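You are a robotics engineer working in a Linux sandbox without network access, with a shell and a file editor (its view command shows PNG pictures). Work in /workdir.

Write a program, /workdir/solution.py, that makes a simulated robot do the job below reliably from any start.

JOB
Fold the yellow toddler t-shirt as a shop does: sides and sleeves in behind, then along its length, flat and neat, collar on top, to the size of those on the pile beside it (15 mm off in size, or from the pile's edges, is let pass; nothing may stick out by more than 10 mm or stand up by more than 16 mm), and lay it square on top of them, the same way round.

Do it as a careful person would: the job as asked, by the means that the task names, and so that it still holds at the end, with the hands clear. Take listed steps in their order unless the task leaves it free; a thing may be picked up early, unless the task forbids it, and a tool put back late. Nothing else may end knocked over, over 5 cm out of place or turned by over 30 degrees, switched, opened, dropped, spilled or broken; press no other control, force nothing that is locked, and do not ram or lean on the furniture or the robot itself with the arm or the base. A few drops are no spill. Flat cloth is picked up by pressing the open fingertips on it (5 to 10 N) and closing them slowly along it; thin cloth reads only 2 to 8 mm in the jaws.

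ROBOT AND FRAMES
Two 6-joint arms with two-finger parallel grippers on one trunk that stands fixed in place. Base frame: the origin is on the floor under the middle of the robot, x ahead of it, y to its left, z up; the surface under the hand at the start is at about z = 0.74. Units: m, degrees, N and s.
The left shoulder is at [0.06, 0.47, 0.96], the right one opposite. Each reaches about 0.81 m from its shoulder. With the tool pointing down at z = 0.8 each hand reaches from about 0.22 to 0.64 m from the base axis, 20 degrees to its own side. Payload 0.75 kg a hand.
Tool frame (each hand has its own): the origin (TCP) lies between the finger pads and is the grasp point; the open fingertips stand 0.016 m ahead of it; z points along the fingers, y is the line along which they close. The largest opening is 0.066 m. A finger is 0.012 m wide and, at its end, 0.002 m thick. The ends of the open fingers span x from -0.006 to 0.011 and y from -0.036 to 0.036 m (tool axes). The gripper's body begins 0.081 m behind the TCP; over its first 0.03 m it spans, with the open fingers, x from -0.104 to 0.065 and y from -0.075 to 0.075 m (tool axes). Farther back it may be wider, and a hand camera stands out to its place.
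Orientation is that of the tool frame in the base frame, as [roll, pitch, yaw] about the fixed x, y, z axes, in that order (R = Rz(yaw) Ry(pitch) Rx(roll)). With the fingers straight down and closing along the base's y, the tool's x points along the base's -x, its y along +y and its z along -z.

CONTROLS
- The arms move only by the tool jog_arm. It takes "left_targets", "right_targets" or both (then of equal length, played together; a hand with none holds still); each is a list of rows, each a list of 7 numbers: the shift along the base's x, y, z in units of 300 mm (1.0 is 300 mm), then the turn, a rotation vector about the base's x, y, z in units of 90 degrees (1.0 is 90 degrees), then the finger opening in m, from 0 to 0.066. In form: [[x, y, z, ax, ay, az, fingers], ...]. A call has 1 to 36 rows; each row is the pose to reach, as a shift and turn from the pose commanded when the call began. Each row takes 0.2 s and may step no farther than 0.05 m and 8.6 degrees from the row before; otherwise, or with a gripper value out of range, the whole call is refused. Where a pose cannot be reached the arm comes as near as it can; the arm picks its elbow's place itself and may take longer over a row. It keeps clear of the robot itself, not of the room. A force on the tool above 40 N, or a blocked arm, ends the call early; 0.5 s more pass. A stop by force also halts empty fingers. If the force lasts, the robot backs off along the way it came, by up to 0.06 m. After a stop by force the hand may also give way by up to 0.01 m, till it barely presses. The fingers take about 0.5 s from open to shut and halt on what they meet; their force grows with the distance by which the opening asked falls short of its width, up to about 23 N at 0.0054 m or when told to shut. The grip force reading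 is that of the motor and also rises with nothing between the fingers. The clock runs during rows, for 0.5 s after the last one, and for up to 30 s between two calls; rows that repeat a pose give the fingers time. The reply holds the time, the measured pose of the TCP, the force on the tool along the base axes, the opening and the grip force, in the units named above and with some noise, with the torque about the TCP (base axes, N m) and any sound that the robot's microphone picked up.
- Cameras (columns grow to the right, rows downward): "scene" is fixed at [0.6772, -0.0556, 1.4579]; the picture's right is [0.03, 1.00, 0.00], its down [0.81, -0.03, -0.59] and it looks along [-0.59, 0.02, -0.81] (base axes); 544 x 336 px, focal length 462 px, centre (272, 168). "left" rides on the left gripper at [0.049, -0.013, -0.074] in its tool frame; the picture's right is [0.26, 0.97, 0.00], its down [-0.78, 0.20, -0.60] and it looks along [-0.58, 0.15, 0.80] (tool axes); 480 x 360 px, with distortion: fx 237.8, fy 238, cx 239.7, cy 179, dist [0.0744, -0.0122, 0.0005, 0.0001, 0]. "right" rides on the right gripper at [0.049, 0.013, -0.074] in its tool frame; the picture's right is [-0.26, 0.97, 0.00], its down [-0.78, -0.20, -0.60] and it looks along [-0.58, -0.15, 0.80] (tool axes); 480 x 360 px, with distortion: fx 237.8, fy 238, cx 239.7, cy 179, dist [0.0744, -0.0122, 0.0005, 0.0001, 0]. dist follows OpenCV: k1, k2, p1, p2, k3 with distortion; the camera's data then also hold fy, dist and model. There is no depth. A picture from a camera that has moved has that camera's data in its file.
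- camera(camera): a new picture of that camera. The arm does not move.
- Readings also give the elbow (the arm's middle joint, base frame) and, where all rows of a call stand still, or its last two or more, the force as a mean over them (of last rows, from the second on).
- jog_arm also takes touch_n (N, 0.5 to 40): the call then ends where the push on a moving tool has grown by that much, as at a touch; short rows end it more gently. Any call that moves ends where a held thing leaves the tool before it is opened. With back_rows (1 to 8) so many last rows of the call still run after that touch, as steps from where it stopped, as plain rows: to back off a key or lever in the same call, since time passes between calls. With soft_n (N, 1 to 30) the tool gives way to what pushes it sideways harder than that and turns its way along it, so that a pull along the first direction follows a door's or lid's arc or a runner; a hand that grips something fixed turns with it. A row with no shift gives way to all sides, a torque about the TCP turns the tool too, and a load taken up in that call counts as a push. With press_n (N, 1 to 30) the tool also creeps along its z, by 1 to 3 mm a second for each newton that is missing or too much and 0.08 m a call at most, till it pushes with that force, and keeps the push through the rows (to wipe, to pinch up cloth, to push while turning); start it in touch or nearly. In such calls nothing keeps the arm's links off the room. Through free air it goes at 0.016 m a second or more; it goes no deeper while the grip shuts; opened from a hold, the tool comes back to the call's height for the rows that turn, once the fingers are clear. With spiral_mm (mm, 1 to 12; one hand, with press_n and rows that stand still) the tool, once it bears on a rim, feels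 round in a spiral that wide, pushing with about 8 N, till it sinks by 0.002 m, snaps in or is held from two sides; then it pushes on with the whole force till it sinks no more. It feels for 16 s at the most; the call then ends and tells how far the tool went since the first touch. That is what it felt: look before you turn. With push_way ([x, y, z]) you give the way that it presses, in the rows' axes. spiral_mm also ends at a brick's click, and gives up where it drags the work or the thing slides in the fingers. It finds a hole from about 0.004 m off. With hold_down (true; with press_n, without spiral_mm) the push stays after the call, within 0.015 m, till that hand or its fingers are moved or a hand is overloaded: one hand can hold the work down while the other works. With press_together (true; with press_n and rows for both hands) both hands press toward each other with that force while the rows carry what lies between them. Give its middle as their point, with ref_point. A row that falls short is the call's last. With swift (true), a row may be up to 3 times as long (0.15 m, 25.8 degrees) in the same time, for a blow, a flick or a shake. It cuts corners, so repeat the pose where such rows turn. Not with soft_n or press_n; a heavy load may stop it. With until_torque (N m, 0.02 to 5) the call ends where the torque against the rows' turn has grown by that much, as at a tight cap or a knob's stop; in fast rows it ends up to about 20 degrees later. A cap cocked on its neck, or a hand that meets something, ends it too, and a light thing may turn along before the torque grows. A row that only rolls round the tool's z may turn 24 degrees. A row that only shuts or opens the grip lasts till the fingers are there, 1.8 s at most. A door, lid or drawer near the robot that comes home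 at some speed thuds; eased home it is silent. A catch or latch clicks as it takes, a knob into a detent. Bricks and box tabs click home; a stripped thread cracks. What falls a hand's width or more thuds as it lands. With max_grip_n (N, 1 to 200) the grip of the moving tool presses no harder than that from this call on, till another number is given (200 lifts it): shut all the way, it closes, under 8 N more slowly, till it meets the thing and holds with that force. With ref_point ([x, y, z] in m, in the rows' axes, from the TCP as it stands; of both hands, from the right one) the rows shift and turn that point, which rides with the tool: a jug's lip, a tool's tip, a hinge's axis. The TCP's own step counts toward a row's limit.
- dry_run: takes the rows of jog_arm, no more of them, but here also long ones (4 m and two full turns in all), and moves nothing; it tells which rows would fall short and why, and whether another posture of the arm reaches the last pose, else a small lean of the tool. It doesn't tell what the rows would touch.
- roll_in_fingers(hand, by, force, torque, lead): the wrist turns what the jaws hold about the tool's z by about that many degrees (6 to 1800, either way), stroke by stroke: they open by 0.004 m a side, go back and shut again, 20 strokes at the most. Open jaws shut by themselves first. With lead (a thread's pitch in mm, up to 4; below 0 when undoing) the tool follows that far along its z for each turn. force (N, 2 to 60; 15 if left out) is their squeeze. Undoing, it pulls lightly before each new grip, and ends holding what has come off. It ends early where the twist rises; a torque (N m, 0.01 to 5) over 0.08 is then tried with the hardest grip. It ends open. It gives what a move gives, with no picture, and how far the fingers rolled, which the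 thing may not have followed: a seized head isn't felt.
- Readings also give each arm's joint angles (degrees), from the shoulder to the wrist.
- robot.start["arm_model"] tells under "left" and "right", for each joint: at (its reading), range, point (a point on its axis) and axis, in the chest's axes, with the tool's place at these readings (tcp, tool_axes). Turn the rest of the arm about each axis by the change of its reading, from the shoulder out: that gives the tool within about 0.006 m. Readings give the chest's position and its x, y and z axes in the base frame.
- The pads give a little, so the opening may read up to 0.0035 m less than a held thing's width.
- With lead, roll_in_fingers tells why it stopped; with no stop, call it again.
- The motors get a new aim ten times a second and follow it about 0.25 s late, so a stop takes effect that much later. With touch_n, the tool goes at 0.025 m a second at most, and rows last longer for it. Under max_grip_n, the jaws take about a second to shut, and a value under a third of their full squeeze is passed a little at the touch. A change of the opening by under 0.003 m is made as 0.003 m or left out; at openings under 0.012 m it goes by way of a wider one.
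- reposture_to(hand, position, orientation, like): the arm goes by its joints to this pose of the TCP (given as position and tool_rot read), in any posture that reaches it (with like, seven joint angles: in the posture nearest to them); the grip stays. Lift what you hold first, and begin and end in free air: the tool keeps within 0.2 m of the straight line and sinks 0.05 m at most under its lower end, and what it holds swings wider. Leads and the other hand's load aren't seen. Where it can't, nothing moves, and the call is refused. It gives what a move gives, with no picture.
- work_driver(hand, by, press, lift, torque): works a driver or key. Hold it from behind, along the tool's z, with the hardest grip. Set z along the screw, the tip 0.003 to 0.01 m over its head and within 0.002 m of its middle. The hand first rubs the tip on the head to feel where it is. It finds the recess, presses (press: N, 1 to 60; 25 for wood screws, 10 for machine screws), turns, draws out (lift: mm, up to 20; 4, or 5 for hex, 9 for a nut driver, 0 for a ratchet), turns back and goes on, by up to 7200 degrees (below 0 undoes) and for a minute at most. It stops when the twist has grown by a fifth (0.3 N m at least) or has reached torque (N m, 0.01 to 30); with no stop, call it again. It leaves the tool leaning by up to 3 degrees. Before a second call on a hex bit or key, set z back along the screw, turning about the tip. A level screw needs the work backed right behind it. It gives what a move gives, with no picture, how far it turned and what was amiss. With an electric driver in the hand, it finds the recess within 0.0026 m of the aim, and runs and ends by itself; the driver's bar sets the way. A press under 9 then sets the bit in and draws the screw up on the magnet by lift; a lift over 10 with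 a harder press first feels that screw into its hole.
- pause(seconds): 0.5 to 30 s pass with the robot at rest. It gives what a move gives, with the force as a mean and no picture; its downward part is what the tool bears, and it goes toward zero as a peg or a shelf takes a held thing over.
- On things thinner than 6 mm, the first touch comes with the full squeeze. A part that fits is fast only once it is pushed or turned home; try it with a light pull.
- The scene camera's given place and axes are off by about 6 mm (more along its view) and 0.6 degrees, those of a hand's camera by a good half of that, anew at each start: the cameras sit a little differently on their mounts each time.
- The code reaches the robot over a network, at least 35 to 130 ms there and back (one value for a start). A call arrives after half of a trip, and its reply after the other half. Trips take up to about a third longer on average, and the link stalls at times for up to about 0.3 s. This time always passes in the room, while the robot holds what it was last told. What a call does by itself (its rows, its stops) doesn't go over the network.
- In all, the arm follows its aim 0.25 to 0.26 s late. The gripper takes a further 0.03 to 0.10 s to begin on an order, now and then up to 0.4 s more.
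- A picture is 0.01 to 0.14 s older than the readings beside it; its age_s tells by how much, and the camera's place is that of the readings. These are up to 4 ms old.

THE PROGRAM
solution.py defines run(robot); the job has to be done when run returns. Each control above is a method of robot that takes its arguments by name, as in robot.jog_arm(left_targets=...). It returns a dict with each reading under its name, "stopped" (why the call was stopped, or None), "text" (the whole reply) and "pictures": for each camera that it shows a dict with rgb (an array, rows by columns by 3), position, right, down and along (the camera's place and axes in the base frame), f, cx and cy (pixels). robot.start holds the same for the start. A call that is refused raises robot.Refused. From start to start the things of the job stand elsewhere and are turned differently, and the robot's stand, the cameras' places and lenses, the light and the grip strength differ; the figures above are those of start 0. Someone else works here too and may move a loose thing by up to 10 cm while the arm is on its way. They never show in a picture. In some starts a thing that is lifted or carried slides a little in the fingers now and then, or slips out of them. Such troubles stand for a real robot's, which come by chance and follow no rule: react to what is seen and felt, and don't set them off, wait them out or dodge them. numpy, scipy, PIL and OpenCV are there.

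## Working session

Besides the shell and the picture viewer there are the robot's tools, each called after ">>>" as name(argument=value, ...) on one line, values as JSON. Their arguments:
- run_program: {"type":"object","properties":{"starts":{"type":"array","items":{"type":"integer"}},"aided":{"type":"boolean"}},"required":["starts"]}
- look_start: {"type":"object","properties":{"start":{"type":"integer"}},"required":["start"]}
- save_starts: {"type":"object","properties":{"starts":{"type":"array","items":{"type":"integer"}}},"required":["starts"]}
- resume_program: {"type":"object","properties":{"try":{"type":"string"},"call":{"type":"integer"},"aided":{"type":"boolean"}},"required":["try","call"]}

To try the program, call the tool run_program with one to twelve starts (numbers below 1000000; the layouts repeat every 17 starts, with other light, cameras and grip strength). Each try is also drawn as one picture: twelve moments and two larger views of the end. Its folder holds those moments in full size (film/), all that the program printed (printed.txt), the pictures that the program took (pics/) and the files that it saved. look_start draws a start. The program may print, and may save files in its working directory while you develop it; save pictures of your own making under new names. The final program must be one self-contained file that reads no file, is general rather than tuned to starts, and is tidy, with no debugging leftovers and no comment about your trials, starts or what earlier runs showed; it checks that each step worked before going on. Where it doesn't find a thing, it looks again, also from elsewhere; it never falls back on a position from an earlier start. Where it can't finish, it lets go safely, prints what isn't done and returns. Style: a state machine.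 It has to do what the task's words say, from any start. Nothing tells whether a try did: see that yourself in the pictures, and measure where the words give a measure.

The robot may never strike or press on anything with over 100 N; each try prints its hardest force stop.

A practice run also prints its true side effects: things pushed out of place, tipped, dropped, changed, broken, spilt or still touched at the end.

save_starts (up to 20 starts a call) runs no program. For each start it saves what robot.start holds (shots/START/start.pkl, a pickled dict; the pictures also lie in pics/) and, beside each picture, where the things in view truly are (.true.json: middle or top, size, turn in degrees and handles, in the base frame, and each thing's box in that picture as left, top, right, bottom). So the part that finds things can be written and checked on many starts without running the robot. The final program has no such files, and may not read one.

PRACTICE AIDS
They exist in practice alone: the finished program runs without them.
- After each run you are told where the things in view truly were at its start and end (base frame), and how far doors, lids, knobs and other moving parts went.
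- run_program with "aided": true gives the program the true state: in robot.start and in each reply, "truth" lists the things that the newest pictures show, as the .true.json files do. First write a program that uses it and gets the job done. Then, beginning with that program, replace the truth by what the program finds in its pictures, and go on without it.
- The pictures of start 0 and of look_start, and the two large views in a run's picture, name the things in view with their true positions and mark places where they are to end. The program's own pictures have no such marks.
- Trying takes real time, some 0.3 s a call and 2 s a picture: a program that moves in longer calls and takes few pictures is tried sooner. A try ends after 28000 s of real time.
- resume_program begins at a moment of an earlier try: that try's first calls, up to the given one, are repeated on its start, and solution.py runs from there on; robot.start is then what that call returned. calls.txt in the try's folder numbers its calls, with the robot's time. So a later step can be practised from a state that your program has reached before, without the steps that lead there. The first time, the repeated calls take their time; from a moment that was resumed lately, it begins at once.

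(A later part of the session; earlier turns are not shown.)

```bash
cd /workdir/dev; cat exp2.py e8.py
```

```text
Nip = namedtuple("Nip", "at out width rot")
def snap(g, cams=HANDS): return [View(g.pic(c), g.arms.get(c)) for c in cams]
def frame_of(p): return Frame(p[:2], math.degrees(p[2]))
def report(g, F, tag):
    T = true_frame(g.truth()); LOG(f"    FIT {tag} err {np.round((F.o - T.o)[:2] * 1000, 1)} {F.yaw - T.yaw:.1f} at {F.o.round(3)} {F.yaw:.1f} " + " ".join(f"{np.degrees(a.offsets).round(1)} {(a.mount[:3]*1000).round(1)}" for a in g.arms.values()))
def view_from(g, x, y, z, yaw, lean, tag="view"):
    g.go({h: Pose(np.array([x, a.side * y, z]), attitude(-a.side * yaw, lean), 0.066) for h, a in g.arms.items()}, tag=tag, step=0.045, turn=8)
    return snap(g)
def recalibrated(g):
    for a in g.arms.values(): a.goal = Pose(*a.where(), a.goal.grip)
def survey(g):
    V = [View(p, g.arms.get(c)) for c, p in g.robot.start["pictures"].items()]
    for v in [(0.42, 0.13, 1.10, 0, 0), (0.34, 0.14, 0.95, 25, -10), (0.42, 0.17, 1.02, 75, 5), (0.50, 0.17, 0.95, 35, 15)]:
        V += view_from(g, *v)
    P, sh = fit_shirt([V], [rough_shirt(V)[0]], list(g.arms.values())); recalibrated(g)
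    g.groups, g.poses = [V], list(P)
    F = frame_of(P[0]); report(g, F, "survey"); LOG(str([(int(a), int(b)) for _, a, b in sh]))
    return F
def relook(g):
    V = view_from(g, 0.55, 0.15, 0.95, 20, 10) + view_from(g, 0.36, 0.14, 1.0, 0, -5)
    P, sh = fit_shirt(g.groups + [V], g.poses + [rough_shirt(V)[0]], list(g.arms.values())); recalibrated(g)
    g.groups.append(V); g.poses = list(P)
    F = frame_of(P[-1]); report(g, F, "relook"); LOG(str([(int(a), int(b)) for k, a, b in sh if k == len(P) - 1]))
    return F
def drag(g, F, N, u=0.30, v=0.135):
    def at(Fr, z, push=0):
        o = {}
        for h, a in g.arms.items():
            tip = Fr.at(u, a.side * v, z); R = attitude(Fr.yaw - a.side * 45)
            o[h] = Pose(tip, a.within_reach(tip, R), 0.0, push)
        return o
    g.go(at(F, 0.03), hold=1, learn=1, tag="hover")
    g.go(at(F, 0.004), at(F, 0.004, 2), at(N, 0.004, 2), step=0.01, hold=1, tag="drag")
    g.go(at(N, 0.004), at(N, 0.05), tag="up")
def tilted(yaw, toward, lean):
    return rotv(np.cross(toward, UP) * math.radians(lean)) @ attitude(yaw)
def nip(arm, at, out, width, yaw, scoop=4.0, R=None):
    R = rotv(np.cross(UP, out) * math.radians(scoop)) @ (attitude(yaw) if R is None else R)
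    return Nip(at, out, width, arm.within_reach(at + out * 0.025, R, R[:, 1]))
def jaws(n, share, z, push=0.0):
    y = n.rot[:, 1] * np.sign(n.rot[:, 1] @ n.out); half = n.width * share / 2
    tip = n.at + y * half; tip[2] = n.at[2] + z + abs(y[2]) * half + 0.006 * abs(n.rot[2, 0])
    return Pose(tip, n.rot, 2 * half, push)
def near_fit(view, polygon, at, z, radius=0.085):
    P = view.hit(view.yellow_border(), z); P = P[np.linalg.norm((P - at)[:, :2], axis=1) < radius]
    if len(P) < 20: return np.zeros(3), 0, 0
    shape = polygon - at[:2]
    p, miss = fit_outline(P, lambda: shape, np.r_[at[:2], 0.0], np.array([0.01, 0.01, 0.04]), (0.015, 0.006, 0.002))
    return np.r_[p[:2] - at[:2], 0], len(P), np.mean(abs(miss) < 0.003)
def placed(F, polygon): return polygon @ F.R[:2, :2].T + F.o[:2]
def pinch(g, nips, polygon, zfit=0.743, hover=0.04, tag="pinch", force=8, tries=2, depth=0.002):
    P = lambda f, z, push=0: {h: jaws(n, f, z, push) for h, n in nips.items()}
    nips = dict(nips); done = {}
    for attempt in range(tries):
        g.go(P(1, hover + 0.035), P(1, hover), hold=1, learn=1, tag=tag + " hover", step=0.045, turn=8)
        for h, n in nips.items():
            d, count, share = near_fit(snap(g, [h])[0], polygon, n.at, zfit)
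            LOG(f"    NEAR {tag} {h} {np.round(d * 1000, 1)} {count} {share:.2f}")
            if count > 30 and share > 0.5: nips[h] = n._replace(at=n.at + d - 0.005 * attempt * n.out); polygon = polygon + d[:2] * (len(nips) == 1)
        g.go(P(1, 0.016), P(1, depth), P(1, depth, 2), step=0.012, hold=1, tag=tag + " press")
        for h in nips:
            a = g.arms[h]; J = a.fk(a.q)[2]; give = float(J[2] ** 2 @ a.GIVE); e = a.error()
            a.bias[2] += np.clip((a.force[2] - force) * give, -0.007, 0.006)
        g.go(P(1, depth, 2), hold=1, tag=tag + " press2"); [g.pic(h) for h in nips]
        g.go(P(0, depth, 2), n=8, hold=2, tag=tag + " shut"); [g.pic(h) for h in nips]
        LOG("    PINCH " + tag + " " + str({h: g.arms[h].opening for h in nips}))
        for h in list(nips):
            if g.arms[h].opening > 0.0005: done[h] = nips.pop(h)
        if not nips: break
        g.go({h: g.now(h, UP * 0.03, push=0, grip=0.02) for h in nips}, tag="again")
    return {**nips, **done}
def swing(g, ends, height=0.8, n=18, **kw):
    paths = {}
    for h, end in ends.items():
        a = g.now(h, push=0); r = np.linalg.norm((end.tip - a.tip)[:2]) / 2; paths[h] = []
        for t in np.linspace(0, 1, n + 1)[1:]:
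            tip = a.tip + (end.tip - a.tip) * (1 - math.cos(math.pi * t)) / 2 + UP * height * r * math.sin(math.pi * t)
            paths[h].append(Pose(tip, g.arms[h].within_reach(tip, blend(a, end, t).rot), 0.0))
    return g.play(paths, **kw)
def let_go(g, ways, tag="off"):
    """ways: hand -> (opening, sweep vector)"""
    g.go({h: g.now(h, grip=w) for h, (w, d) in ways.items()}, tag="open")
    g.go({h: g.now(h, d) for h, (w, d) in ways.items()}, {h: g.now(h, d + UP * 0.07) for h, (w, d) in ways.items()}, step=0.03, n=3, tag=tag)
def outline(views, z): return np.concatenate([v.hit(v.yellow_border(), z) for v in views])
def things(g):
    t = g.seen["truth"]; t = t["things"] if isinstance(t, dict) else t
    return {x["name"].split()[1]: x for x in t}
def box(length, width): return np.array([[0, -0.5], [0, 0.5], [1, 0.5], [1, -0.5]]) * [length, width]

def sides(g, F, c):
    U = F.R[:, 0]; m2 = c.get("m2", 0.19); poly = placed(F, OUTLINE)
    for near, far in (HANDS, HANDS[::-1]):
        s = g.arms[near].side; V = s * F.R[:, 1]; at = lambda u, v, z=0.0: F.at(u, s * v, z)
        kind, gather = c["hem"]; hand = far if c["mode"] == "both" else near
        if kind == "v": u, v, out, w, yaw, scoop = 0.018, 0.15 - gather, V, gather + 0.016, 0, 4
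        if kind == "cloth": u, v, out, w, yaw, scoop = 0.018, 0.145 - gather, V, gather, 0, 0
        if kind == "diag": u, v, out, w, yaw, scoop = gather * 0.707, 0.15 - gather * 0.707, unit(V - U), gather + 0.012, 45, 4
        if kind == "u": u, v, out, w, yaw, scoop = gather, 0.138, -U, gather + 0.014, 90, 4
        hem = nip(g.arms[hand], at(u, v), out, w, F.yaw + s * yaw, scoop)
        yaw_end = yaw * (1 - 2 * c.get("mirror", 0)); ahead = unit(-V - U * (kind == "diag") * c.get("mirror", 0))
        hem_end = Pose(at(u + c.get("du", 0), m2 - v, 0.015), tilted(F.yaw + s * yaw_end, -ahead, c.get("lean", 0)), 0.0)
        hem_off = (c.get("open", 0.016), unit(ahead - V) * c.get("sweep", 0.035))
        if c["sleeve"] == "A": u, v, out, yaw, ahead = 0.298, 0.213, V, 0, -V
        else: u, v, out, yaw, ahead = 0.280, 0.200, 0.845 * V - 0.534 * U, 32, -0.845 * V - 0.534 * U
        sleeve = nip(g.arms[near], at(u, v), out, 0.038, F.yaw + s * yaw)
        sleeve_end = Pose(at(u, m2 - v, 0.014 if s > 0 else 0.022), attitude(F.yaw - s * yaw), 0.0)
        sleeve_off = (0.02, ahead * (0.025 if c["sleeve"] == "A" else 0.04))
        if c["mode"] == "both":
            g.go({h: g.now(h)._replace(tip=np.r_[g.now(h).tip[:2], max(g.now(h).tip[2], 0.86)]) for h in HANDS} if s > 0 else
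                 {far: Pose(np.array([0.36, 0.14, 0.90]), attitude(-30), 0.04), near: Pose(np.array([0.42, -0.17, 0.90]), attitude(0), 0.04)}, tag="swap", step=0.045, turn=8)
            pinch(g, {near: sleeve, far: hem}, poly, tag="both")
            swing(g, {near: sleeve_end, far: hem_end}, tag="arc"); snap(g); g.truth()
            let_go(g, {near: sleeve_off, far: hem_off}); snap(g); g.pic("scene"); g.truth()
        else:
            g.go({far: Pose(np.array([0.42, -s * 0.20, 0.96]), attitude(s * 80, 25), 0.066)}, tag="watch", step=0.045, turn=8)
            pinch(g, {near: hem}, poly, tag="hem")
            swing(g, {near: hem_end}, n=12, tag="arc"); snap(g); g.truth()
            let_go(g, {near: hem_off}); snap(g); g.truth()
            d = -(0.02 - c.get("du", 0)) * U
            pinch(g, {near: sleeve._replace(at=sleeve.at + d)}, poly + d[:2], tag="sleeve")
            swing(g, {near: sleeve_end}, tag="arc"); snap(g); g.truth()
            let_go(g, {near: sleeve_off}); snap(g); g.pic("scene"); g.truth()
    g.save("sides")

def lengthwise(g, F, c):
    V = view_from(g, 0.50, 0.15, 0.98, 50, 0) + view_from(g, 0.36, 0.14, 0.96, 60, -5); g.truth()
    p, miss = fit_outline(outline(V, 0.747), folded_outline, [*F.o[:2], math.radians(F.yaw), 0.406, 0.18], np.array([0.05, 0.05, 0.2, 0.01, 0.02]))
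    LOG(f"    STRIP {p.round(4)} {np.mean(abs(miss) < 0.004):.2f}")
    F = frame_of(p); U, W = F.R[:, 0], F.R[:, 1]; L = p[3]; gather, v = c["lg"], c["lv"]
    nips = pinch(g, {h: nip(a, F.at(gather, a.side * v), -U, gather + 0.013, 0, c.get("ls", 7), tilted(F.yaw - a.side * 90, -a.side * W, 15)) for h, a in g.arms.items()},
                 placed(F, folded_outline(*p[3:])), zfit=0.746, hover=0.045, tag="length", depth=0.002, force=7)
    g.save("hem"); T0 = g.truth(); half = (nips["left"].at - nips["right"].at) @ W / 2
    end_u = L - 0.014 - gather
    if c["length"] == "direct":
        swing(g, {h: Pose(F.at(end_u, a.side * half, 0.03), tilted(F.yaw - a.side * 90, -a.side * W, 20), 0.0) for h, a in g.arms.items()}, n=24, tag="over")
        sweep = 0.02
    else:
        P = lambda u, z, lean: {h: Pose(F.at(u, a.side * half, z), rotv(np.cross(U, UP) * math.radians(lean)) @ tilted(F.yaw - a.side * 90, -a.side * W, 18), 0.0) for h, a in g.arms.items()}
        g.go(P(gather, 0.03, 0), P(gather + 0.005, 0.10, 5), P(gather + 0.02, 0.165, 5), P(gather + 0.08, 0.175, 0), P(gather + 0.14, 0.165, -5), step=0.025, tag="pull")
        snap(g); g.pic("scene"); T1 = g.truth(); d = (np.array(T1["neck"]) - T0["neck"]) * [1, 1, 0]; LOG(f"    SLID {d}")
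        F = Frame(F.o + d, F.yaw); lean = c.get("llean", -20)
        g.go(P(end_u - 0.06, 0.125, lean / 2), P(end_u - 0.02, 0.075, lean), P(end_u, 0.03, lean), step=0.022, tag="over")
        sweep = 0.04
    snap(g); g.pic("scene"); g.truth()
    let_go(g, {h: (0.024, U * sweep) for h in HANDS}); g.pic("scene"); g.truth()
    x = F.at(0.3, 0)[0]
    V = view_from(g, x + 0.03, 0.15, 0.96, 60, 0) + view_from(g, x - 0.06, 0.14, 0.96, 10, 0); g.pic("scene"); g.truth()
    p, miss = fit_outline(outline(V, 0.753), box, [*F.at(0.2, 0)[:2], p[2], 0.2, 0.18], np.array([0.05, 0.05, 0.2, 0.03, 0.02]))
    LOG(f"    PACK {p.round(4)} {np.mean(abs(miss) < 0.004):.2f}")
    g.save("length")
    return p

def transfer(g, p, c):
    F = frame_of(p); U, W = F.R[:, 0], F.R[:, 1]; L = p[3]; a = g.arms["right"]
    g.go({"left": Pose(np.array([0.44, 0.27, 0.86]), attitude(-85, 35), 0.066), "right": Pose(np.array([0.40, -0.38, 1.02]), attitude(0, -10), 0.066)}, step=0.045, turn=8); snap(g)
    B = things(g)["blue"]; Pf = Frame(B["centre"], B["yaw"] + 90); Pf.o[2] = 0.78; D = Pf.R[:, 0]; LOG(f"    PILE {B}")
    over = Pose(Pf.at(0.06, 0, 0.17), attitude(Pf.yaw, -22), 0.066)
    g.go({"right": over}, step=0.045); g.pic("right")
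    inner, scoop = c["edge"]
    if scoop < 10: n = nip(a, F.at(inner, 0), -U, inner + 0.016, F.yaw + 90, scoop)
    else: w = 0.055; n = nip(a, F.at(w * math.cos(math.radians(scoop)) - 0.012, 0), -U, w, F.yaw + 90, scoop)
    if scoop < 10: pinch(g, {"right": n}, placed(F, box(*p[3:])), zfit=0.75, hover=0.05, tag="edge", depth=0.003, force=7)
    else:
        g.go({"right": jaws(n, 1, 0.09)}, {"right": jaws(n, 1, 0.04)}, hold=1, learn=1, tag="edge hover", step=0.045, turn=8)
        d, count, share = near_fit(snap(g, ["right"])[0], placed(F, box(*p[3:])), F.at(0, 0), 0.75, 0.12); LOG(f"    NEAR edge {np.round(d * 1000, 1)} {count} {share:.2f}")
        n = n._replace(at=n.at + d)
        g.go({"right": jaws(n, 1, 0.001)}, {"right": jaws(n, 1, 0.001, 1)}, step=0.012, hold=1, tag="edge down")
        J = a.fk(a.q)[2]; a.bias[2] += np.clip((a.force[2] - 4) * float(J[2] ** 2 @ a.GIVE), -0.005, 0.006)
        n = n._replace(at=n.at + U * (inner + 0.012 - 0.015))
        g.go({"right": jaws(n, 1, 0.001, 1)}, step=0.006, hold=1, tag="edge under"); snap(g)
        y = n.rot[:, 1] * np.sign(n.rot[:, 1] @ n.out); tip = jaws(n, 1, 0.002).tip + y * n.width / 2
        g.go({"right": Pose(tip, n.rot, 0.0, 1)}, n=8, hold=2, tag="edge shut"); LOG(f"    PINCH edge {a.opening}")
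        inner = inner - 0.015
    snap(g); g.pic("scene"); g.truth(); g.save("edge")
    s = g.now("right", push=0); R = attitude(F.yaw + 90)
    g.go(*[{"right": Pose(s.tip + U * u + UP * z, blend(s, s._replace(rot=R), t).rot, 0.0)} for u, z, t in [(0, 0.06, 0), (0.02, 0.13, 0.4), (0.06, 0.19, 0.8), (0.07, 0.24, 1)]], step=0.025, hold=1, tag="lift")
    snap(g); g.pic("scene"); g.truth()
    start = Pf.at(0.14, 0, 0.20); R = attitude(Pf.yaw - 90)
    g.go({"right": Pose((g.now("right").tip + start) / 2, attitude(0), 0.0)}, {"right": Pose(start, R, 0.0)}, turn=6, hold=2, learn=0.7, tag="carry"); g.pic("scene"); g.pic("right"); g.truth()
    g.save("carry")
    lean = c.get("lay", 0) if Pf.at(-0.1, 0)[0] > 0.30 else 0
    end = -L / 2 + inner + 0.006; hang = L - inner
    way = [(0.135, hang - 0.022, 0), (0.07, hang - 0.035, 0.2), (end + 0.085, 0.10, 0.5), (end + 0.05, 0.06, 0.8), (end + 0.025, 0.026, 1), (end, 0.018, 1)]
    g.go(*[{"right": Pose(Pf.at(u, 0, z), tilted(Pf.yaw - 90, D, lean * t), 0.0)} for u, z, t in way], step=0.018, hold=1, tag="lay"); g.pic("scene"); g.pic("right"); g.truth()
    if lean: let_go(g, {"right": (0.03, -D * 0.035)})
    else: let_go(g, {"right": (0.05, -D * min(0.03, max(0, g.now("right").tip[0] - 0.24)))})
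    g.go({"right": over}, step=0.045, turn=8); g.pic("right"); g.pic("scene"); T = g.truth(); LOG(f"    END {things(g)}")
    loc = lambda q: np.round(1000 * ((np.array(q) - Pf.o) @ Pf.R)).astype(int).tolist()
    LOG(f"    RESULT top {T['top_z'] - 0.78:.3f} corners {[loc(q) for q in T['corners']]} neck {loc(T['neck'])} own {[loc(q) for q in T['own_corners']]}")
    side = Pose(Pf.at(0, 0.19, 0.0), attitude(Pf.yaw - 90, 25), 0.066)
    g.go({"right": side._replace(tip=side.tip + UP * 0.12)}, {"right": side}, step=0.045, turn=8); g.pic("right")
    g.save("end")
VARIANTS = [
    dict(mode="first", hem=("v", 0.026), lean=0, sleeve="A", length="direct", lg=0.025, lv=0.062, edge=(0.030, 4)),
    dict(mode="first", hem=("v", 0.020), lean=30, sleeve="A", length="pull", lg=0.025, lv=0.062, edge=(0.040, 4), lay=30),
    dict(mode="first", hem=("diag", 0.026), mirror=1, lean=20, du=0.01, sleeve="A", length="pull", lg=0.03, lv=0.065, ls=4, edge=(0.040, 38), lay=35),
    dict(mode="first", hem=("v", 0.020), lean=30, du=0.015, sleeve="B", length="pull", lg=0.02, lv=0.062, ls=10, edge=(0.025, 4)),
    dict(mode="both", hem=("diag", 0.026), mirror=1, lean=20, sleeve="A", length="pull", lg=0.025, lv=0.062, edge=(0.030, 7), lay=30),
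    dict(mode="both", hem=("diag", 0.026), mirror=0, lean=30, sleeve="B", length="direct", lg=0.025, lv=0.055, edge=(0.040, 38), lay=35),
    dict(mode="both", hem=("diag", 0.020), mirror=0.5, lean=30, sleeve="B", length="pull", lg=0.03, lv=0.055, llean=0, edge=(0.035, 20)),
    dict(mode="both", hem=("u", 0.020), mirror=0, lean=35, sleeve="A", length="pull", lg=0.025, lv=0.07, ls=10, edge=(0.040, 7)),
    dict(mode="first", hem=("v", 0.026), lean=30, du=0.01, sleeve="B", length="pull", lg=0.025, lv=0.07, llean=-30, edge=(0.045, 38)),
    dict(mode="first", hem=("diag", 0.026), mirror=0.5, lean=30, du=0.01, sleeve="B", length="pull", lg=0.025, lv=0.05, ls=4, edge=(0.030, 4)),
    dict(mode="first", hem=("cloth", 0.024), lean=30, du=0.01, sleeve="A", length="pull", lg=0.035, lv=0.062, edge=(0.048, 4), lay=30),
    dict(mode="both", hem=("diag", 0.034), mirror=0.5, lean=30, sleeve="A", length="pull", lg=0.025, lv=0.062, edge=(0.035, 20), lay=30),
]
def run(robot):
    g = Rig(robot); c = VARIANTS[(start_no() // 17) % 12]; LOG(str(c))
    F = survey(g); N = Frame([0.275, 0.0], 0)
    for k in range(3):
        if np.abs(F.at(0, 0) - N.at(0, 0))[0] < 0.007 and max(abs(F.at(0, 0)[1]), abs(F.at(0.3, 0)[1])) < 0.012: break
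        drag(g, F, N); F = relook(g)
    g.save("drag")
    sides(g, F, c)
    transfer(g, lengthwise(g, F, c), c)
```

```bash
cd /workdir/dev; cat show.py ortho.py film.py mock.py; ls /workdir/runs | tail -30
```

```text
"""show.py BATCH STARTS|all cols height  tag:cam[:k] ...   pictures taken after the call with that tag"""
import sys, glob, cv2, pickle, numpy as np
sys.path.insert(0,'/workdir/dev'); from mont import mont
def pics(d):
    out=[]; tag='start'; cnt={}; k=0
    for x in pickle.load(open(d+'/rec.pkl','rb')):
        if 'pic' in x: out.append((tag,k,x['cam'],x))
        elif x['n']!=cnt.get('n'):
            tag=x['tag']; k=cnt[tag]=cnt.get(tag,-1)+1; cnt['n']=x['n']
    return out
def dirs(b,st):
    ds=sorted(glob.glob(f'/workdir/runs/{b}_start*'), key=lambda d:(int(d.split('start')[1])//17)%12)
    return ds if st=='all' else [f'/workdir/runs/{b}_start{s}' for s in st.split(',')]
if __name__=='__main__':
    b,st,cols,h=sys.argv[1:5]; ims=[]
    for d in dirs(b,st):
        P=pics(d)
        if len(sys.argv)==5: print(d,[(t,k,c[0]) for t,k,c,_ in P]); continue
        for spec in sys.argv[5:]:
            t,c,*k=spec.split(':'); m=[p for p in P if p[0]==t and p[2][0]==c]
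            try: p=m[int(k[0]) if k else 0]; i=p[3]['pic']['rgb'][...,::-1]
            except IndexError: i=np.zeros((360,480,3),np.uint8)
            i=cv2.resize(i[::-1,::-1] if c!='s' else i,(480,360)).copy(); cv2.putText(i,d.split('start')[1]+' '+spec,(4,16),0,0.55,(0,0,255),1); ims.append(i)
    if ims: mont(ims,int(cols),int(h))
"""ortho.py BATCH STARTS cols x0 x1 y0 y1 z ppm spec[+spec] ..."""
import sys, glob, cv2, pickle, numpy as np, os
sys.path.insert(0,'/workdir/dev'); from mont import mont; from show import pics, dirs
M={}; exec(open('/workdir/dev/lib2.py').read()+open('/workdir/dev/see1.py').read(),M); M['LOG']=lambda x:None
def arms(d):
    st=pickle.load(open(sorted(glob.glob(d+'/state_*.pkl'),key=os.path.getmtime)[-1],'rb'))[0]; A={}
    for h,v in st.items(): a=object.__new__(M['Arm']); a.__dict__.update(v); A[h]=a
    return A
def view(A,x):
    a=A.get(x['cam'])
    if a: a.q=x['q']
    return M['View'](x['pic'],a)
def pick(P,spec):
    t,c,*k=spec.split(':'); m=[p for p in P if p[0]==t and p[2][0]==c]
    return m[int(k[0]) if k else 0][3]
def ortho(V,x0,x1,y0,y1,z,ppm,o=None,R=None):
    xs=np.arange(x1,x0,-1/ppm); ys=np.arange(y1,y0,-1/ppm)
    G=np.stack(np.broadcast_arrays(xs[:,None],ys[None],z),-1).astype(float)
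    if o is not None: G=G@R.T+o
    out=np.zeros(G.shape,np.float32); best=np.zeros(G.shape[:2])
    for v in V:
        ok=v.sample(cv2.erode((~v.dark).astype(np.uint8),np.ones((3,3))),G)>0.9
        d=G-v.c; w=ok*(d@v.R[:,2]>0)*(-d[...,2])/np.linalg.norm(d,axis=-1)**2.5
        im=v.sample(v.rgb,G); m=w>best; out[m]=im[m]; best[m]=w[m]
    im=np.ascontiguousarray(np.clip(out*215,0,255).astype(np.uint8)[...,::-1])
    for x in np.arange(np.ceil(x0*20)/20,x1,0.05):
        for y in np.arange(np.ceil(y0*20)/20,y1,0.05): cv2.circle(im,(int((y1-y)*ppm),int((x1-x)*ppm)),1,(255,0,0),-1)
    return im
if __name__=='__main__':
    b,st,cols=sys.argv[1:4]; box=list(map(float,sys.argv[4:10])); ims=[]
    for d in dirs(b,st):
        P=pics(d); A=arms(d)
        for spec in sys.argv[10:]:
            try: im=ortho([view(A,pick(P,s)) for s in spec.split('+')],*box)
            except IndexError: im=ortho([],*box)
            cv2.putText(im,d.split('start')[1],(4,16),0,0.55,(0,0,255),1); ims.append(im)
    mont(ims,int(cols),ims[0].shape[0])
import sys, glob, cv2, numpy as np
sys.path.insert(0,'/workdir/dev'); from mont import mont
b=sys.argv[1]; ds=sorted(glob.glob(f'/workdir/runs/{b}_start*'), key=lambda d:(int(d.split('start')[1])//17)%12)
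ims=[]
for d in ds:
    i=cv2.imread(d+'/film.png'); i=i[i.shape[0]-400:, 640:].copy(); cv2.putText(i,d.split('start')[1],(4,24),0,0.8,(0,0,255),2); ims.append(i)
mont(ims,3,380)
"""Ideal robot for catching coding slips: python3 mock.py START"""
import sys, os, pickle, json, glob, math, copy
import numpy as np, cv2
n = int(sys.argv[1]); os.makedirs(f'/tmp/mock/start{n}', exist_ok=True); os.chdir(f'/tmp/mock/start{n}')
if os.path.exists('log.txt'): os.remove('log.txt')
S = {}; exec(open('/workdir/solution.py').read(), S)
M = {}; exec(open('/workdir/dev/lib1.py').read() + open('/workdir/dev/see1.py').read(), M); M['LOG'] = lambda x: None
Rot, rotv = M['Rot'], M['rotv']
class Robot:
    class Refused(Exception): pass
    def __init__(s):
        d = pickle.load(open(f'/workdir/shots/{n % 17}/start.pkl', 'rb')); T = {}
        for f in glob.glob(f'/workdir/shots/{n % 17}/pics/*.true.json'):
            for t in json.load(open(f))['things']: T[t['name']] = t
        d['truth'] = dict(things=list(T.values())); s.start = d; s.now = {k: v for k, v in d.items() if k != 'pictures'}
        s.arms = {h: M['Arm'](h, d) for h in ('left', 'right')}; s.t = 0; s.T = T
        s.cmd = {h: (a.read_p, a.read_R) for h, a in s.arms.items()}; s.q = {h: a.q for h, a in s.arms.items()}
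        s.cam = {}
        for h, a in s.arms.items():
            p = d['pictures'][h]; s.cam[h] = (a.read_R.T @ (p['position'] - a.read_p), a.read_R.T @ np.array([p['right'], p['down'], p['along']]).T)
    def jog_arm(s, left_targets=None, right_targets=None, **kw):
        for h, rows in (('left', left_targets), ('right', right_targets)):
            if rows is None: continue
            assert 1 <= len(rows) <= 36; p0, R0 = s.cmd[h]; a = s.arms[h]; k = len(rows)
            for r in rows:
                p, R = p0 + 0.3 * np.array(r[:3]), rotv(np.array(r[3:6]) * math.pi / 2) @ R0
                assert np.linalg.norm(p - s.cmd[h][0]) <= 0.05 and np.linalg.norm(M['logm'](R @ s.cmd[h][1].T)) <= math.radians(8.6) and 0 <= r[6] <= 0.066
                s.cmd[h] = p, R; s.q[h], e = a.ik(p, R, s.q[h])
                s.bad = getattr(s, 'bad', 0) + (e > 0.003)
                if e > 0.003 and s.bad < 4: print('unreachable', h, p.round(3), np.degrees(s.q[h]).round())
            q = s.q[h] + a.SAG * a.fk(s.q[h])[3]; p, R = a.fk(q)[:2]
            s.now.update({h + '_position': p.tolist(), h + '_tool_rot': Rot.from_matrix(R).as_euler('xyz', degrees=True).tolist(), h + '_opening': max(rows[-1][6], 0.002), h + '_joint angles': np.insert(np.degrees(q), 2, 0).tolist()})
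        s.t += 0.2 * k + 0.6
        return dict(s.now, clock=round(s.t, 1), stopped=None, text='', pictures={})
    def pause(s, seconds): s.t += seconds; return dict(s.now, clock=round(s.t, 1), stopped=None, text='', pictures={})
    def camera(s, camera):
        p = dict(s.start['pictures'][camera])
        if camera != 'scene':
            t, R = np.array(s.now[camera + '_position']), Rot.from_euler('xyz', s.now[camera + '_tool_rot'], degrees=True).as_matrix()
            c, Q = t + R @ s.cam[camera][0], R @ s.cam[camera][1]
            p.update(position=c, right=Q[:, 0], down=Q[:, 1], along=Q[:, 2])
            v = M['View'](p); im = np.full_like(p['rgb'], 220)
            F = M['true_frame'](s.T['yellow toddler t-shirt']) if s.t < 9 else M['Frame']([0.275, 0], 0)
            dense = lambda P: np.concatenate([np.linspace(a, b, 10) for a, b in zip(P, np.roll(P, -1, 0))])
            cv2.fillPoly(im, [(v.pixels(dense(np.array([F.at(u, w, 0.003) for u, w in M['OUTLINE']]))) * 8).astype(np.int32)], (220, 175, 70), shift=3)
            b = s.T.get('folded blue t-shirt')
            if b: cv2.fillPoly(im, [(v.pixels(dense(np.array([np.array(b['centre']) + M['rz'](b['yaw']) @ [i * 0.09, j * 0.1, 0.008] for i, j in ((1, 1), (1, -1), (-1, -1), (-1, 1))]))) * 8).astype(np.int32)], (70, 110, 160), shift=3)
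            p['rgb'] = im
        return dict(s.now, clock=round(s.t, 1), stopped=None, text='', pictures={camera: p}, truth=list(s.T.values()))
r = Robot(); S['run'](r); print('done, sim time', round(r.t, 1))
006_start41
006_start58
006_start7
007_start205
007_start225
007_start245
007_start265
007_start285
007_start305
007_start308
007_start328
007_start348
007_start368
007_start388
007_start391
009_start225
010_start3
011_start3
012_start409
012_start425
012_start445
012_start463
012_start481
012_start502
012_start517
012_start535
012_start556
012_start574
012_start594
012_start605
```

```bash
cd /workdir/dev; python3 show.py 012 425; cat ../runs/012_start425/log.txt | grep -v "^    [lr] tip" | cut -c1-260 | sed -n 1,200p | tail -75
```

```text
    TRUTH [[0.287, -0.062, 0.759], [0.276, 0.047, 0.749], [0.573, -0.051, 0.751], [0.562, -0.216, 0.742]] neck [0.661, 0.002, 0.742] top 0.766 c [0.48, -0.023, 0.745] box [[0.655, 0.08, 0.746], [0.277, 0.084, 0.755], [0.281, -0.097, 0.743], [0.562, -0.216, 0.7
[79 open] t=88.0 
[80 off] t=89.8 
    TRUTH [[0.287, -0.064, 0.756], [0.276, 0.047, 0.749], [0.573, -0.051, 0.751], [0.562, -0.217, 0.742]] neck [0.661, 0.002, 0.742] top 0.766 c [0.48, -0.023, 0.745] box [[0.655, 0.08, 0.746], [0.277, 0.084, 0.755], [0.283, -0.102, 0.753], [0.562, -0.217, 0.7
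[83 sleeve hover] t=92.5 
    NEAR sleeve right [-7.3 20.5  0. ] 58 1.00
[85 sleeve press] t=94.6 
[86 sleeve press2] t=95.6 
[88 sleeve shut] t=98.2 
    PINCH sleeve {'right': 0.0027}
[90 arc] t=102.5 
    TRUTH [[0.288, -0.051, 0.755], [0.276, 0.046, 0.749], [0.571, -0.05, 0.752], [0.589, 0.017, 0.768]] neck [0.659, -0.001, 0.742] top 0.772 c [0.482, -0.004, 0.747] box [[0.656, 0.077, 0.746], [0.277, 0.084, 0.754], [0.282, -0.089, 0.754], [0.651, -0.088, 0.
[93 open] t=103.6 
[94 off] t=105.4 
    TRUTH [[0.287, -0.052, 0.755], [0.276, 0.047, 0.749], [0.571, -0.051, 0.751], [0.585, 0.035, 0.761]] neck [0.659, -0.001, 0.742] top 0.766 c [0.482, -0.005, 0.747] box [[0.656, 0.077, 0.746], [0.277, 0.084, 0.754], [0.282, -0.091, 0.753], [0.651, -0.088, 0
== saved sides at call 97
[98 view] t=107.9 
[101 view] t=109.4 
    TRUTH [[0.287, -0.052, 0.755], [0.276, 0.047, 0.749], [0.571, -0.051, 0.751], [0.585, 0.035, 0.761]] neck [0.659, -0.001, 0.742] top 0.766 c [0.482, -0.005, 0.747] box [[0.656, 0.077, 0.746], [0.277, 0.084, 0.754], [0.282, -0.091, 0.753], [0.651, -0.088, 0
    STRIP [ 0.2728 -0.0012  0.0088  0.3921  0.1807] 0.68
[104 length hover] t=111.7 
    NEAR length left [0. 0. 0.] 0 0.00
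    NEAR length right [0. 0. 0.] 0 0.00
[107 length press] t=113.6 right hand out of reach, approached as far as the arm can: row 5 (row 5: the arm would meet the robot's body; short by 0.008 m and 0.0 degrees) | stopped in row 6 (left hand): the force on the tool passed its limit at 43 N (the readi
[108 length press2] t=114.7 stopped in row 2 (right hand): the force on the tool passed its limit at 40 N (the readings are from after the stop) (hand on the other arm); the commanded pose is now the measured one
[111 length shut] t=116.8 stopped in row 7 (left hand): the force on the tool passed its limit at 43 N (the readings are from after the stop) (hand on the other arm); the commanded pose is now the measured one
    PINCH length {'left': 0.0037, 'right': 0.0054}
== saved hem at call 113
    TRUTH [[0.296, -0.054, 0.766], [0.277, 0.051, 0.762], [0.568, -0.05, 0.751], [0.58, 0.036, 0.761]] neck [0.656, 0.001, 0.742] top 0.774 c [0.479, -0.004, 0.747] box [[0.651, 0.079, 0.747], [0.289, 0.089, 0.75], [0.307, -0.091, 0.757], [0.649, -0.086, 0.745
[114 pull] t=120.3 
    TRUTH [[0.449, -0.043, 0.926], [0.433, 0.039, 0.924], [0.525, -0.056, 0.751], [0.537, 0.03, 0.761]] neck [0.614, -0.004, 0.742] top 0.929 c [0.478, -0.009, 0.783] box [[0.608, 0.073, 0.747], [0.408, 0.071, 0.767], [0.422, -0.088, 0.761], [0.606, -0.092, 0.
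    SLID [-0.042 -0.005  0.   ]
[118 over] t=123.4 
    TRUTH [[0.587, -0.052, 0.799], [0.589, 0.037, 0.799], [0.527, -0.056, 0.75], [0.541, 0.031, 0.754]] neck [0.614, -0.004, 0.742] top 0.799 c [0.519, -0.008, 0.755] box [[0.608, 0.074, 0.746], [0.437, 0.073, 0.759], [0.453, -0.098, 0.754], [0.606, -0.092, 0.
[122 open] t=124.6 
[123 off] t=126.5 
    TRUTH [[0.63, -0.035, 0.746], [0.617, 0.018, 0.747], [0.526, -0.056, 0.75], [0.539, 0.031, 0.755]] neck [0.614, -0.004, 0.742] top 0.779 c [0.52, -0.008, 0.753] box [[0.608, 0.074, 0.745], [0.436, 0.073, 0.757], [0.452, -0.098, 0.753], [0.631, -0.068, 0.75
[125 view] t=128.8 
[128 view] t=131.0 
    TRUTH [[0.63, -0.035, 0.746], [0.617, 0.018, 0.747], [0.526, -0.056, 0.75], [0.539, 0.031, 0.755]] neck [0.614, -0.004, 0.742] top 0.779 c [0.52, -0.008, 0.753] box [[0.608, 0.074, 0.745], [0.436, 0.073, 0.757], [0.452, -0.098, 0.753], [0.631, -0.068, 0.75
    PACK [ 0.4392 -0.0134  0.1104  0.1782  0.1733] 0.50
== saved length at call 131
[132 ] t=134.1 
    PILE {'name': 'folded blue t-shirt', 'centre': [0.438, -0.461, 0.77], 'size': [0.18, 0.199, 0.02], 'yaw': -94.0, 'tilt': 0, 'foot_top_z': [0.76, 0.781]}
[135 ] t=135.8 
[137 edge hover] t=139.4 
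    NEAR edge right [ 5.9 -8.2  0. ] 98 0.87
[139 edge press] t=142.1 
[140 edge press2] t=143.6 
[142 edge shut] t=146.3 
    PINCH edge {'right': 0.0085}
    TRUTH [[0.633, -0.038, 0.746], [0.624, 0.017, 0.745], [0.531, -0.053, 0.75], [0.549, 0.034, 0.755]] neck [0.62, -0.005, 0.742] top 0.78 c [0.531, -0.004, 0.753] box [[0.618, 0.073, 0.743], [0.446, 0.067, 0.758], [0.459, -0.073, 0.76], [0.633, -0.073, 0.757
== saved edge at call 146
[147 lift] t=149.9 
    TRUTH [[0.609, -0.034, 0.828], [0.599, 0.037, 0.818], [0.568, -0.033, 0.91], [0.578, 0.031, 0.904]] neck [0.624, 0.007, 0.838] top 0.998 c [0.569, -0.003, 0.918] box [[0.596, 0.072, 0.835], [0.495, 0.03, 0.953], [0.54, -0.074, 0.975], [0.637, -0.049, 0.842
[151 carry] t=157.8 
    TRUTH [[0.563, -0.432, 0.828], [0.564, -0.511, 0.797], [0.594, -0.45, 0.916], [0.566, -0.511, 0.895]] neck [0.554, -0.468, 0.825] top 1.005 c [0.582, -0.483, 0.916] box [[0.618, -0.428, 0.985], [0.532, -0.426, 0.84], [0.543, -0.538, 0.811], [0.649, -0.534,
== saved carry at call 153
   IK miss right 0.0519 [  4.   7. 144. -93.   4. 175.]
   IK miss right 0.1216 [   5.    6.  146. -112.    5.  175.]
   IK miss right 0.1216 [   5.    6.  146. -112.    5.  175.]
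[154 lay] t=163.1 
    TRUTH [[0.534, -0.407, 0.792], [0.554, -0.523, 0.766], [0.453, -0.428, 0.804], [0.475, -0.511, 0.787]] neck [0.548, -0.463, 0.783] top 0.851 c [0.456, -0.474, 0.799] box [[0.536, -0.392, 0.801], [0.382, -0.406, 0.809], [0.428, -0.552, 0.821], [0.555, -0.53
   IK miss right 0.1216 [   5.    6.  146. -112.    5.  175.]
[157 open] t=164.0 
   IK miss right 0.1481 [   5.    5.  149. -119.    5.  175.]
   IK miss right 0.1692 [   6.    3.  151. -125.    6.  175.]
   IK miss right 0.1854 [   7.    2.  153. -129.    7.  175.]
[158 off] t=166.2 
[159 ] t=169.6 
    TRUTH [[0.534, -0.406, 0.79], [0.554, -0.524, 0.768], [0.451, -0.425, 0.801], [0.475, -0.512, 0.787]] neck [0.543, -0.46, 0.78] top 0.823 c [0.45, -0.476, 0.794] box [[0.532, -0.387, 0.802], [0.358, -0.405, 0.803], [0.394, -0.569, 0.795], [0.553, -0.536, 0
    END {'toddler': {'name': 'yellow toddler t-shirt', 'centre': [0.45, -0.476, 0.794], 'corners': [[0.532, -0.387, 0.802], [0.358, -0.405, 0.803], [0.394, -0.569, 0.795], [0.553, -0.536, 0.767]], 'top_z': 0.823, 'own_corners': [[0.534, -0.406, 0.79], [0.554, 
    RESULT top 0.043 corners [[89, 80, 22], [-84, 50, 23], [-36, -111, 15], [120, -67, -13]] neck [105, 8, 0] own [[92, 62, 10], [120, -55, -12], [10, 37, 21], [40, -48, 7]]
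[162 ] t=173.5 
== saved end at call 163Traceback (most recent call last):
  File "/workdir/dev/show.py", line 15, in <module>
    b,st,cols,h=sys.argv[1:5]; ims=[]
    ^^^^^^^^^^^
ValueError: not enough values to unpack (expected 4, got 2)
```

View /workdir/runs/012_start425/film.png

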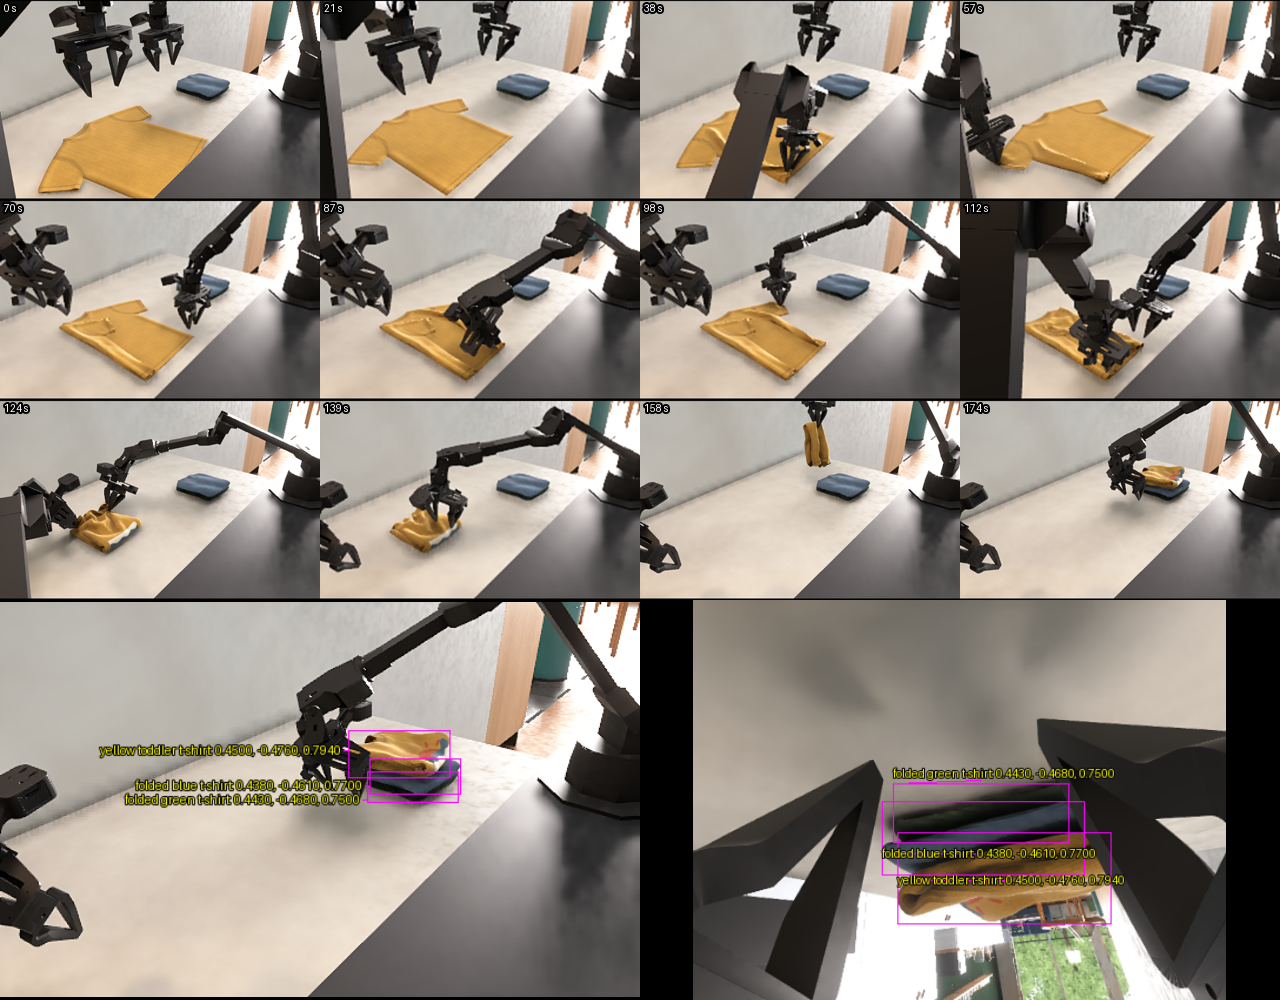

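```bash
cd /workdir/dev; python3 show.py 012 425 4 300; python3 show.py 012 425 4 300 view:l:-4 view:r:-4 "length shut:l" pull:l over:l off:s:-2 view:l:-2 view:r:-1 "edge hover:r" "edge press2:r" "edge shut:r" "edge shut:l" lift:l lift:s :r:2 :r:3
```

```text
/workdir/runs/012_start425 [('view', 0, 'l'), ('view', 0, 'r'), ('view', 1, 'l'), ('view', 1, 'r'), ('view', 2, 'l'), ('view', 2, 'r'), ('view', 3, 'l'), ('view', 3, 'r'), ('view', 4, 'l'), ('view', 4, 'r'), ('view', 5, 'l'), ('view', 5, 'r'), ('hem hover', 0, 'l'), ('hem press2', 0, 'l'), ('hem shut', 0, 'l'), ('arc', 0, 'l'), ('arc', 0, 'r'), ('off', 0, 'l'), ('off', 0, 'r'), ('sleeve hover', 0, 'l'), ('sleeve press2', 0, 'l'), ('sleeve shut', 0, 'l'), ('sleeve hover', 1, 'l'), ('sleeve press2', 1, 'l'), ('sleeve shut', 1, 'l'), ('arc', 1, 'l'), ('arc', 1, 'r'), ('off', 1, 'l'), ('off', 1, 'r'), ('off', 1, 's'), ('hem hover', 1, 'r'), ('hem press2', 1, 'r'), ('hem shut', 1, 'r'), ('hem hover', 2, 'r'), ('hem press2', 2, 'r'), ('hem shut', 2, 'r'), ('arc', 2, 'l'), ('arc', 2, 'r'), ('off', 2, 'l'), ('off', 2, 'r'), ('sleeve hover', 2, 'r'), ('sleeve press2', 2, 'r'), ('sleeve shut', 2, 'r'), ('arc', 3, 'l'), ('arc', 3, 'r'), ('off', 3, 'l'), ('off', 3, 'r'), ('off', 3, 's'), ('view', 6, 'l'), ('view', 6, 'r'), ('view', 7, 'l'), ('view', 7, 'r'), ('length hover', 0, 'l'), ('length hover', 0, 'r'), ('length press2', 0, 'l'), ('length press2', 0, 'r'), ('length shut', 0, 'l'), ('length shut', 0, 'r'), ('pull', 0, 'l'), ('pull', 0, 'r'), ('pull', 0, 's'), ('over', 0, 'l'), ('over', 0, 'r'), ('over', 0, 's'), ('off', 4, 's'), ('view', 8, 'l'), ('view', 8, 'r'), ('view', 9, 'l'), ('view', 9, 'r'), ('view', 9, 's'), ('', 0, 'l'), ('', 0, 'r'), ('', 1, 'r'), ('edge hover', 0, 'r'), ('edge press2', 0, 'r'), ('edge shut', 0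, 'r'), ('edge shut', 0, 'l'), ('edge shut', 0, 'r'), ('edge shut', 0, 's'), ('lift', 0, 'l'), ('lift', 0, 'r'), ('lift', 0, 's'), ('carry', 0, 's'), ('carry', 0, 'r'), ('lay', 0, 's'), ('lay', 0, 'r'), ('', 2, 'r'), ('', 2, 's'), ('', 3, 'r')]
```

View /tmp/a.png

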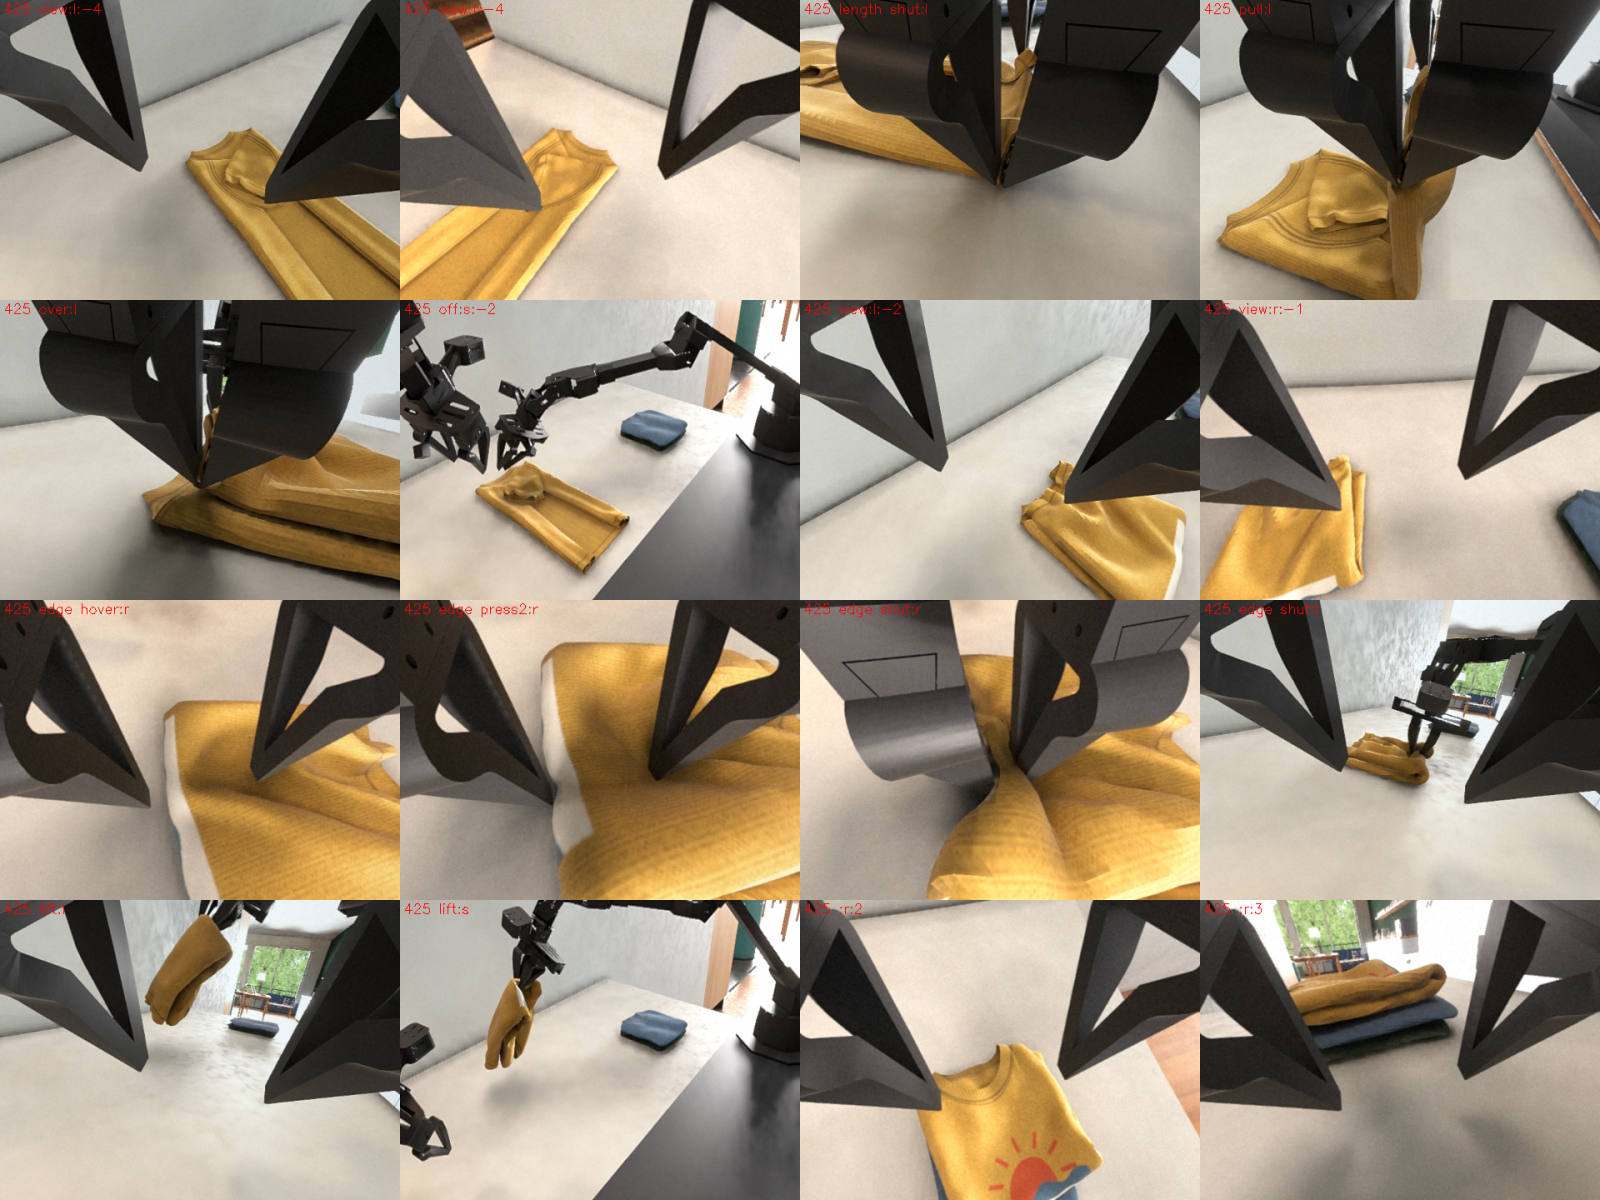

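```bash
cd /workdir/dev; python3 ortho.py 012 all 6 0.24 0.70 -0.15 0.15 0.748 1000 view:l:6+view:r:6+view:l:7+view:r:7; for s in 409 425 445 463 481 502 517 535 556 574 594 605; do echo $s $(grep -c "drag\]" ../runs/012_start$s/log.txt); done; python3 ortho.py 012 all 6 0.24 0.70 -0.15 0.15 0.748 1000 view:l:-4+view:r:-4+view:l:-3+view:r:-3
```

```text
409 1
425 1
445 1
463 1
481 1
502 1
517 1
535 1
556 3
574 3
594 3
605 3
```

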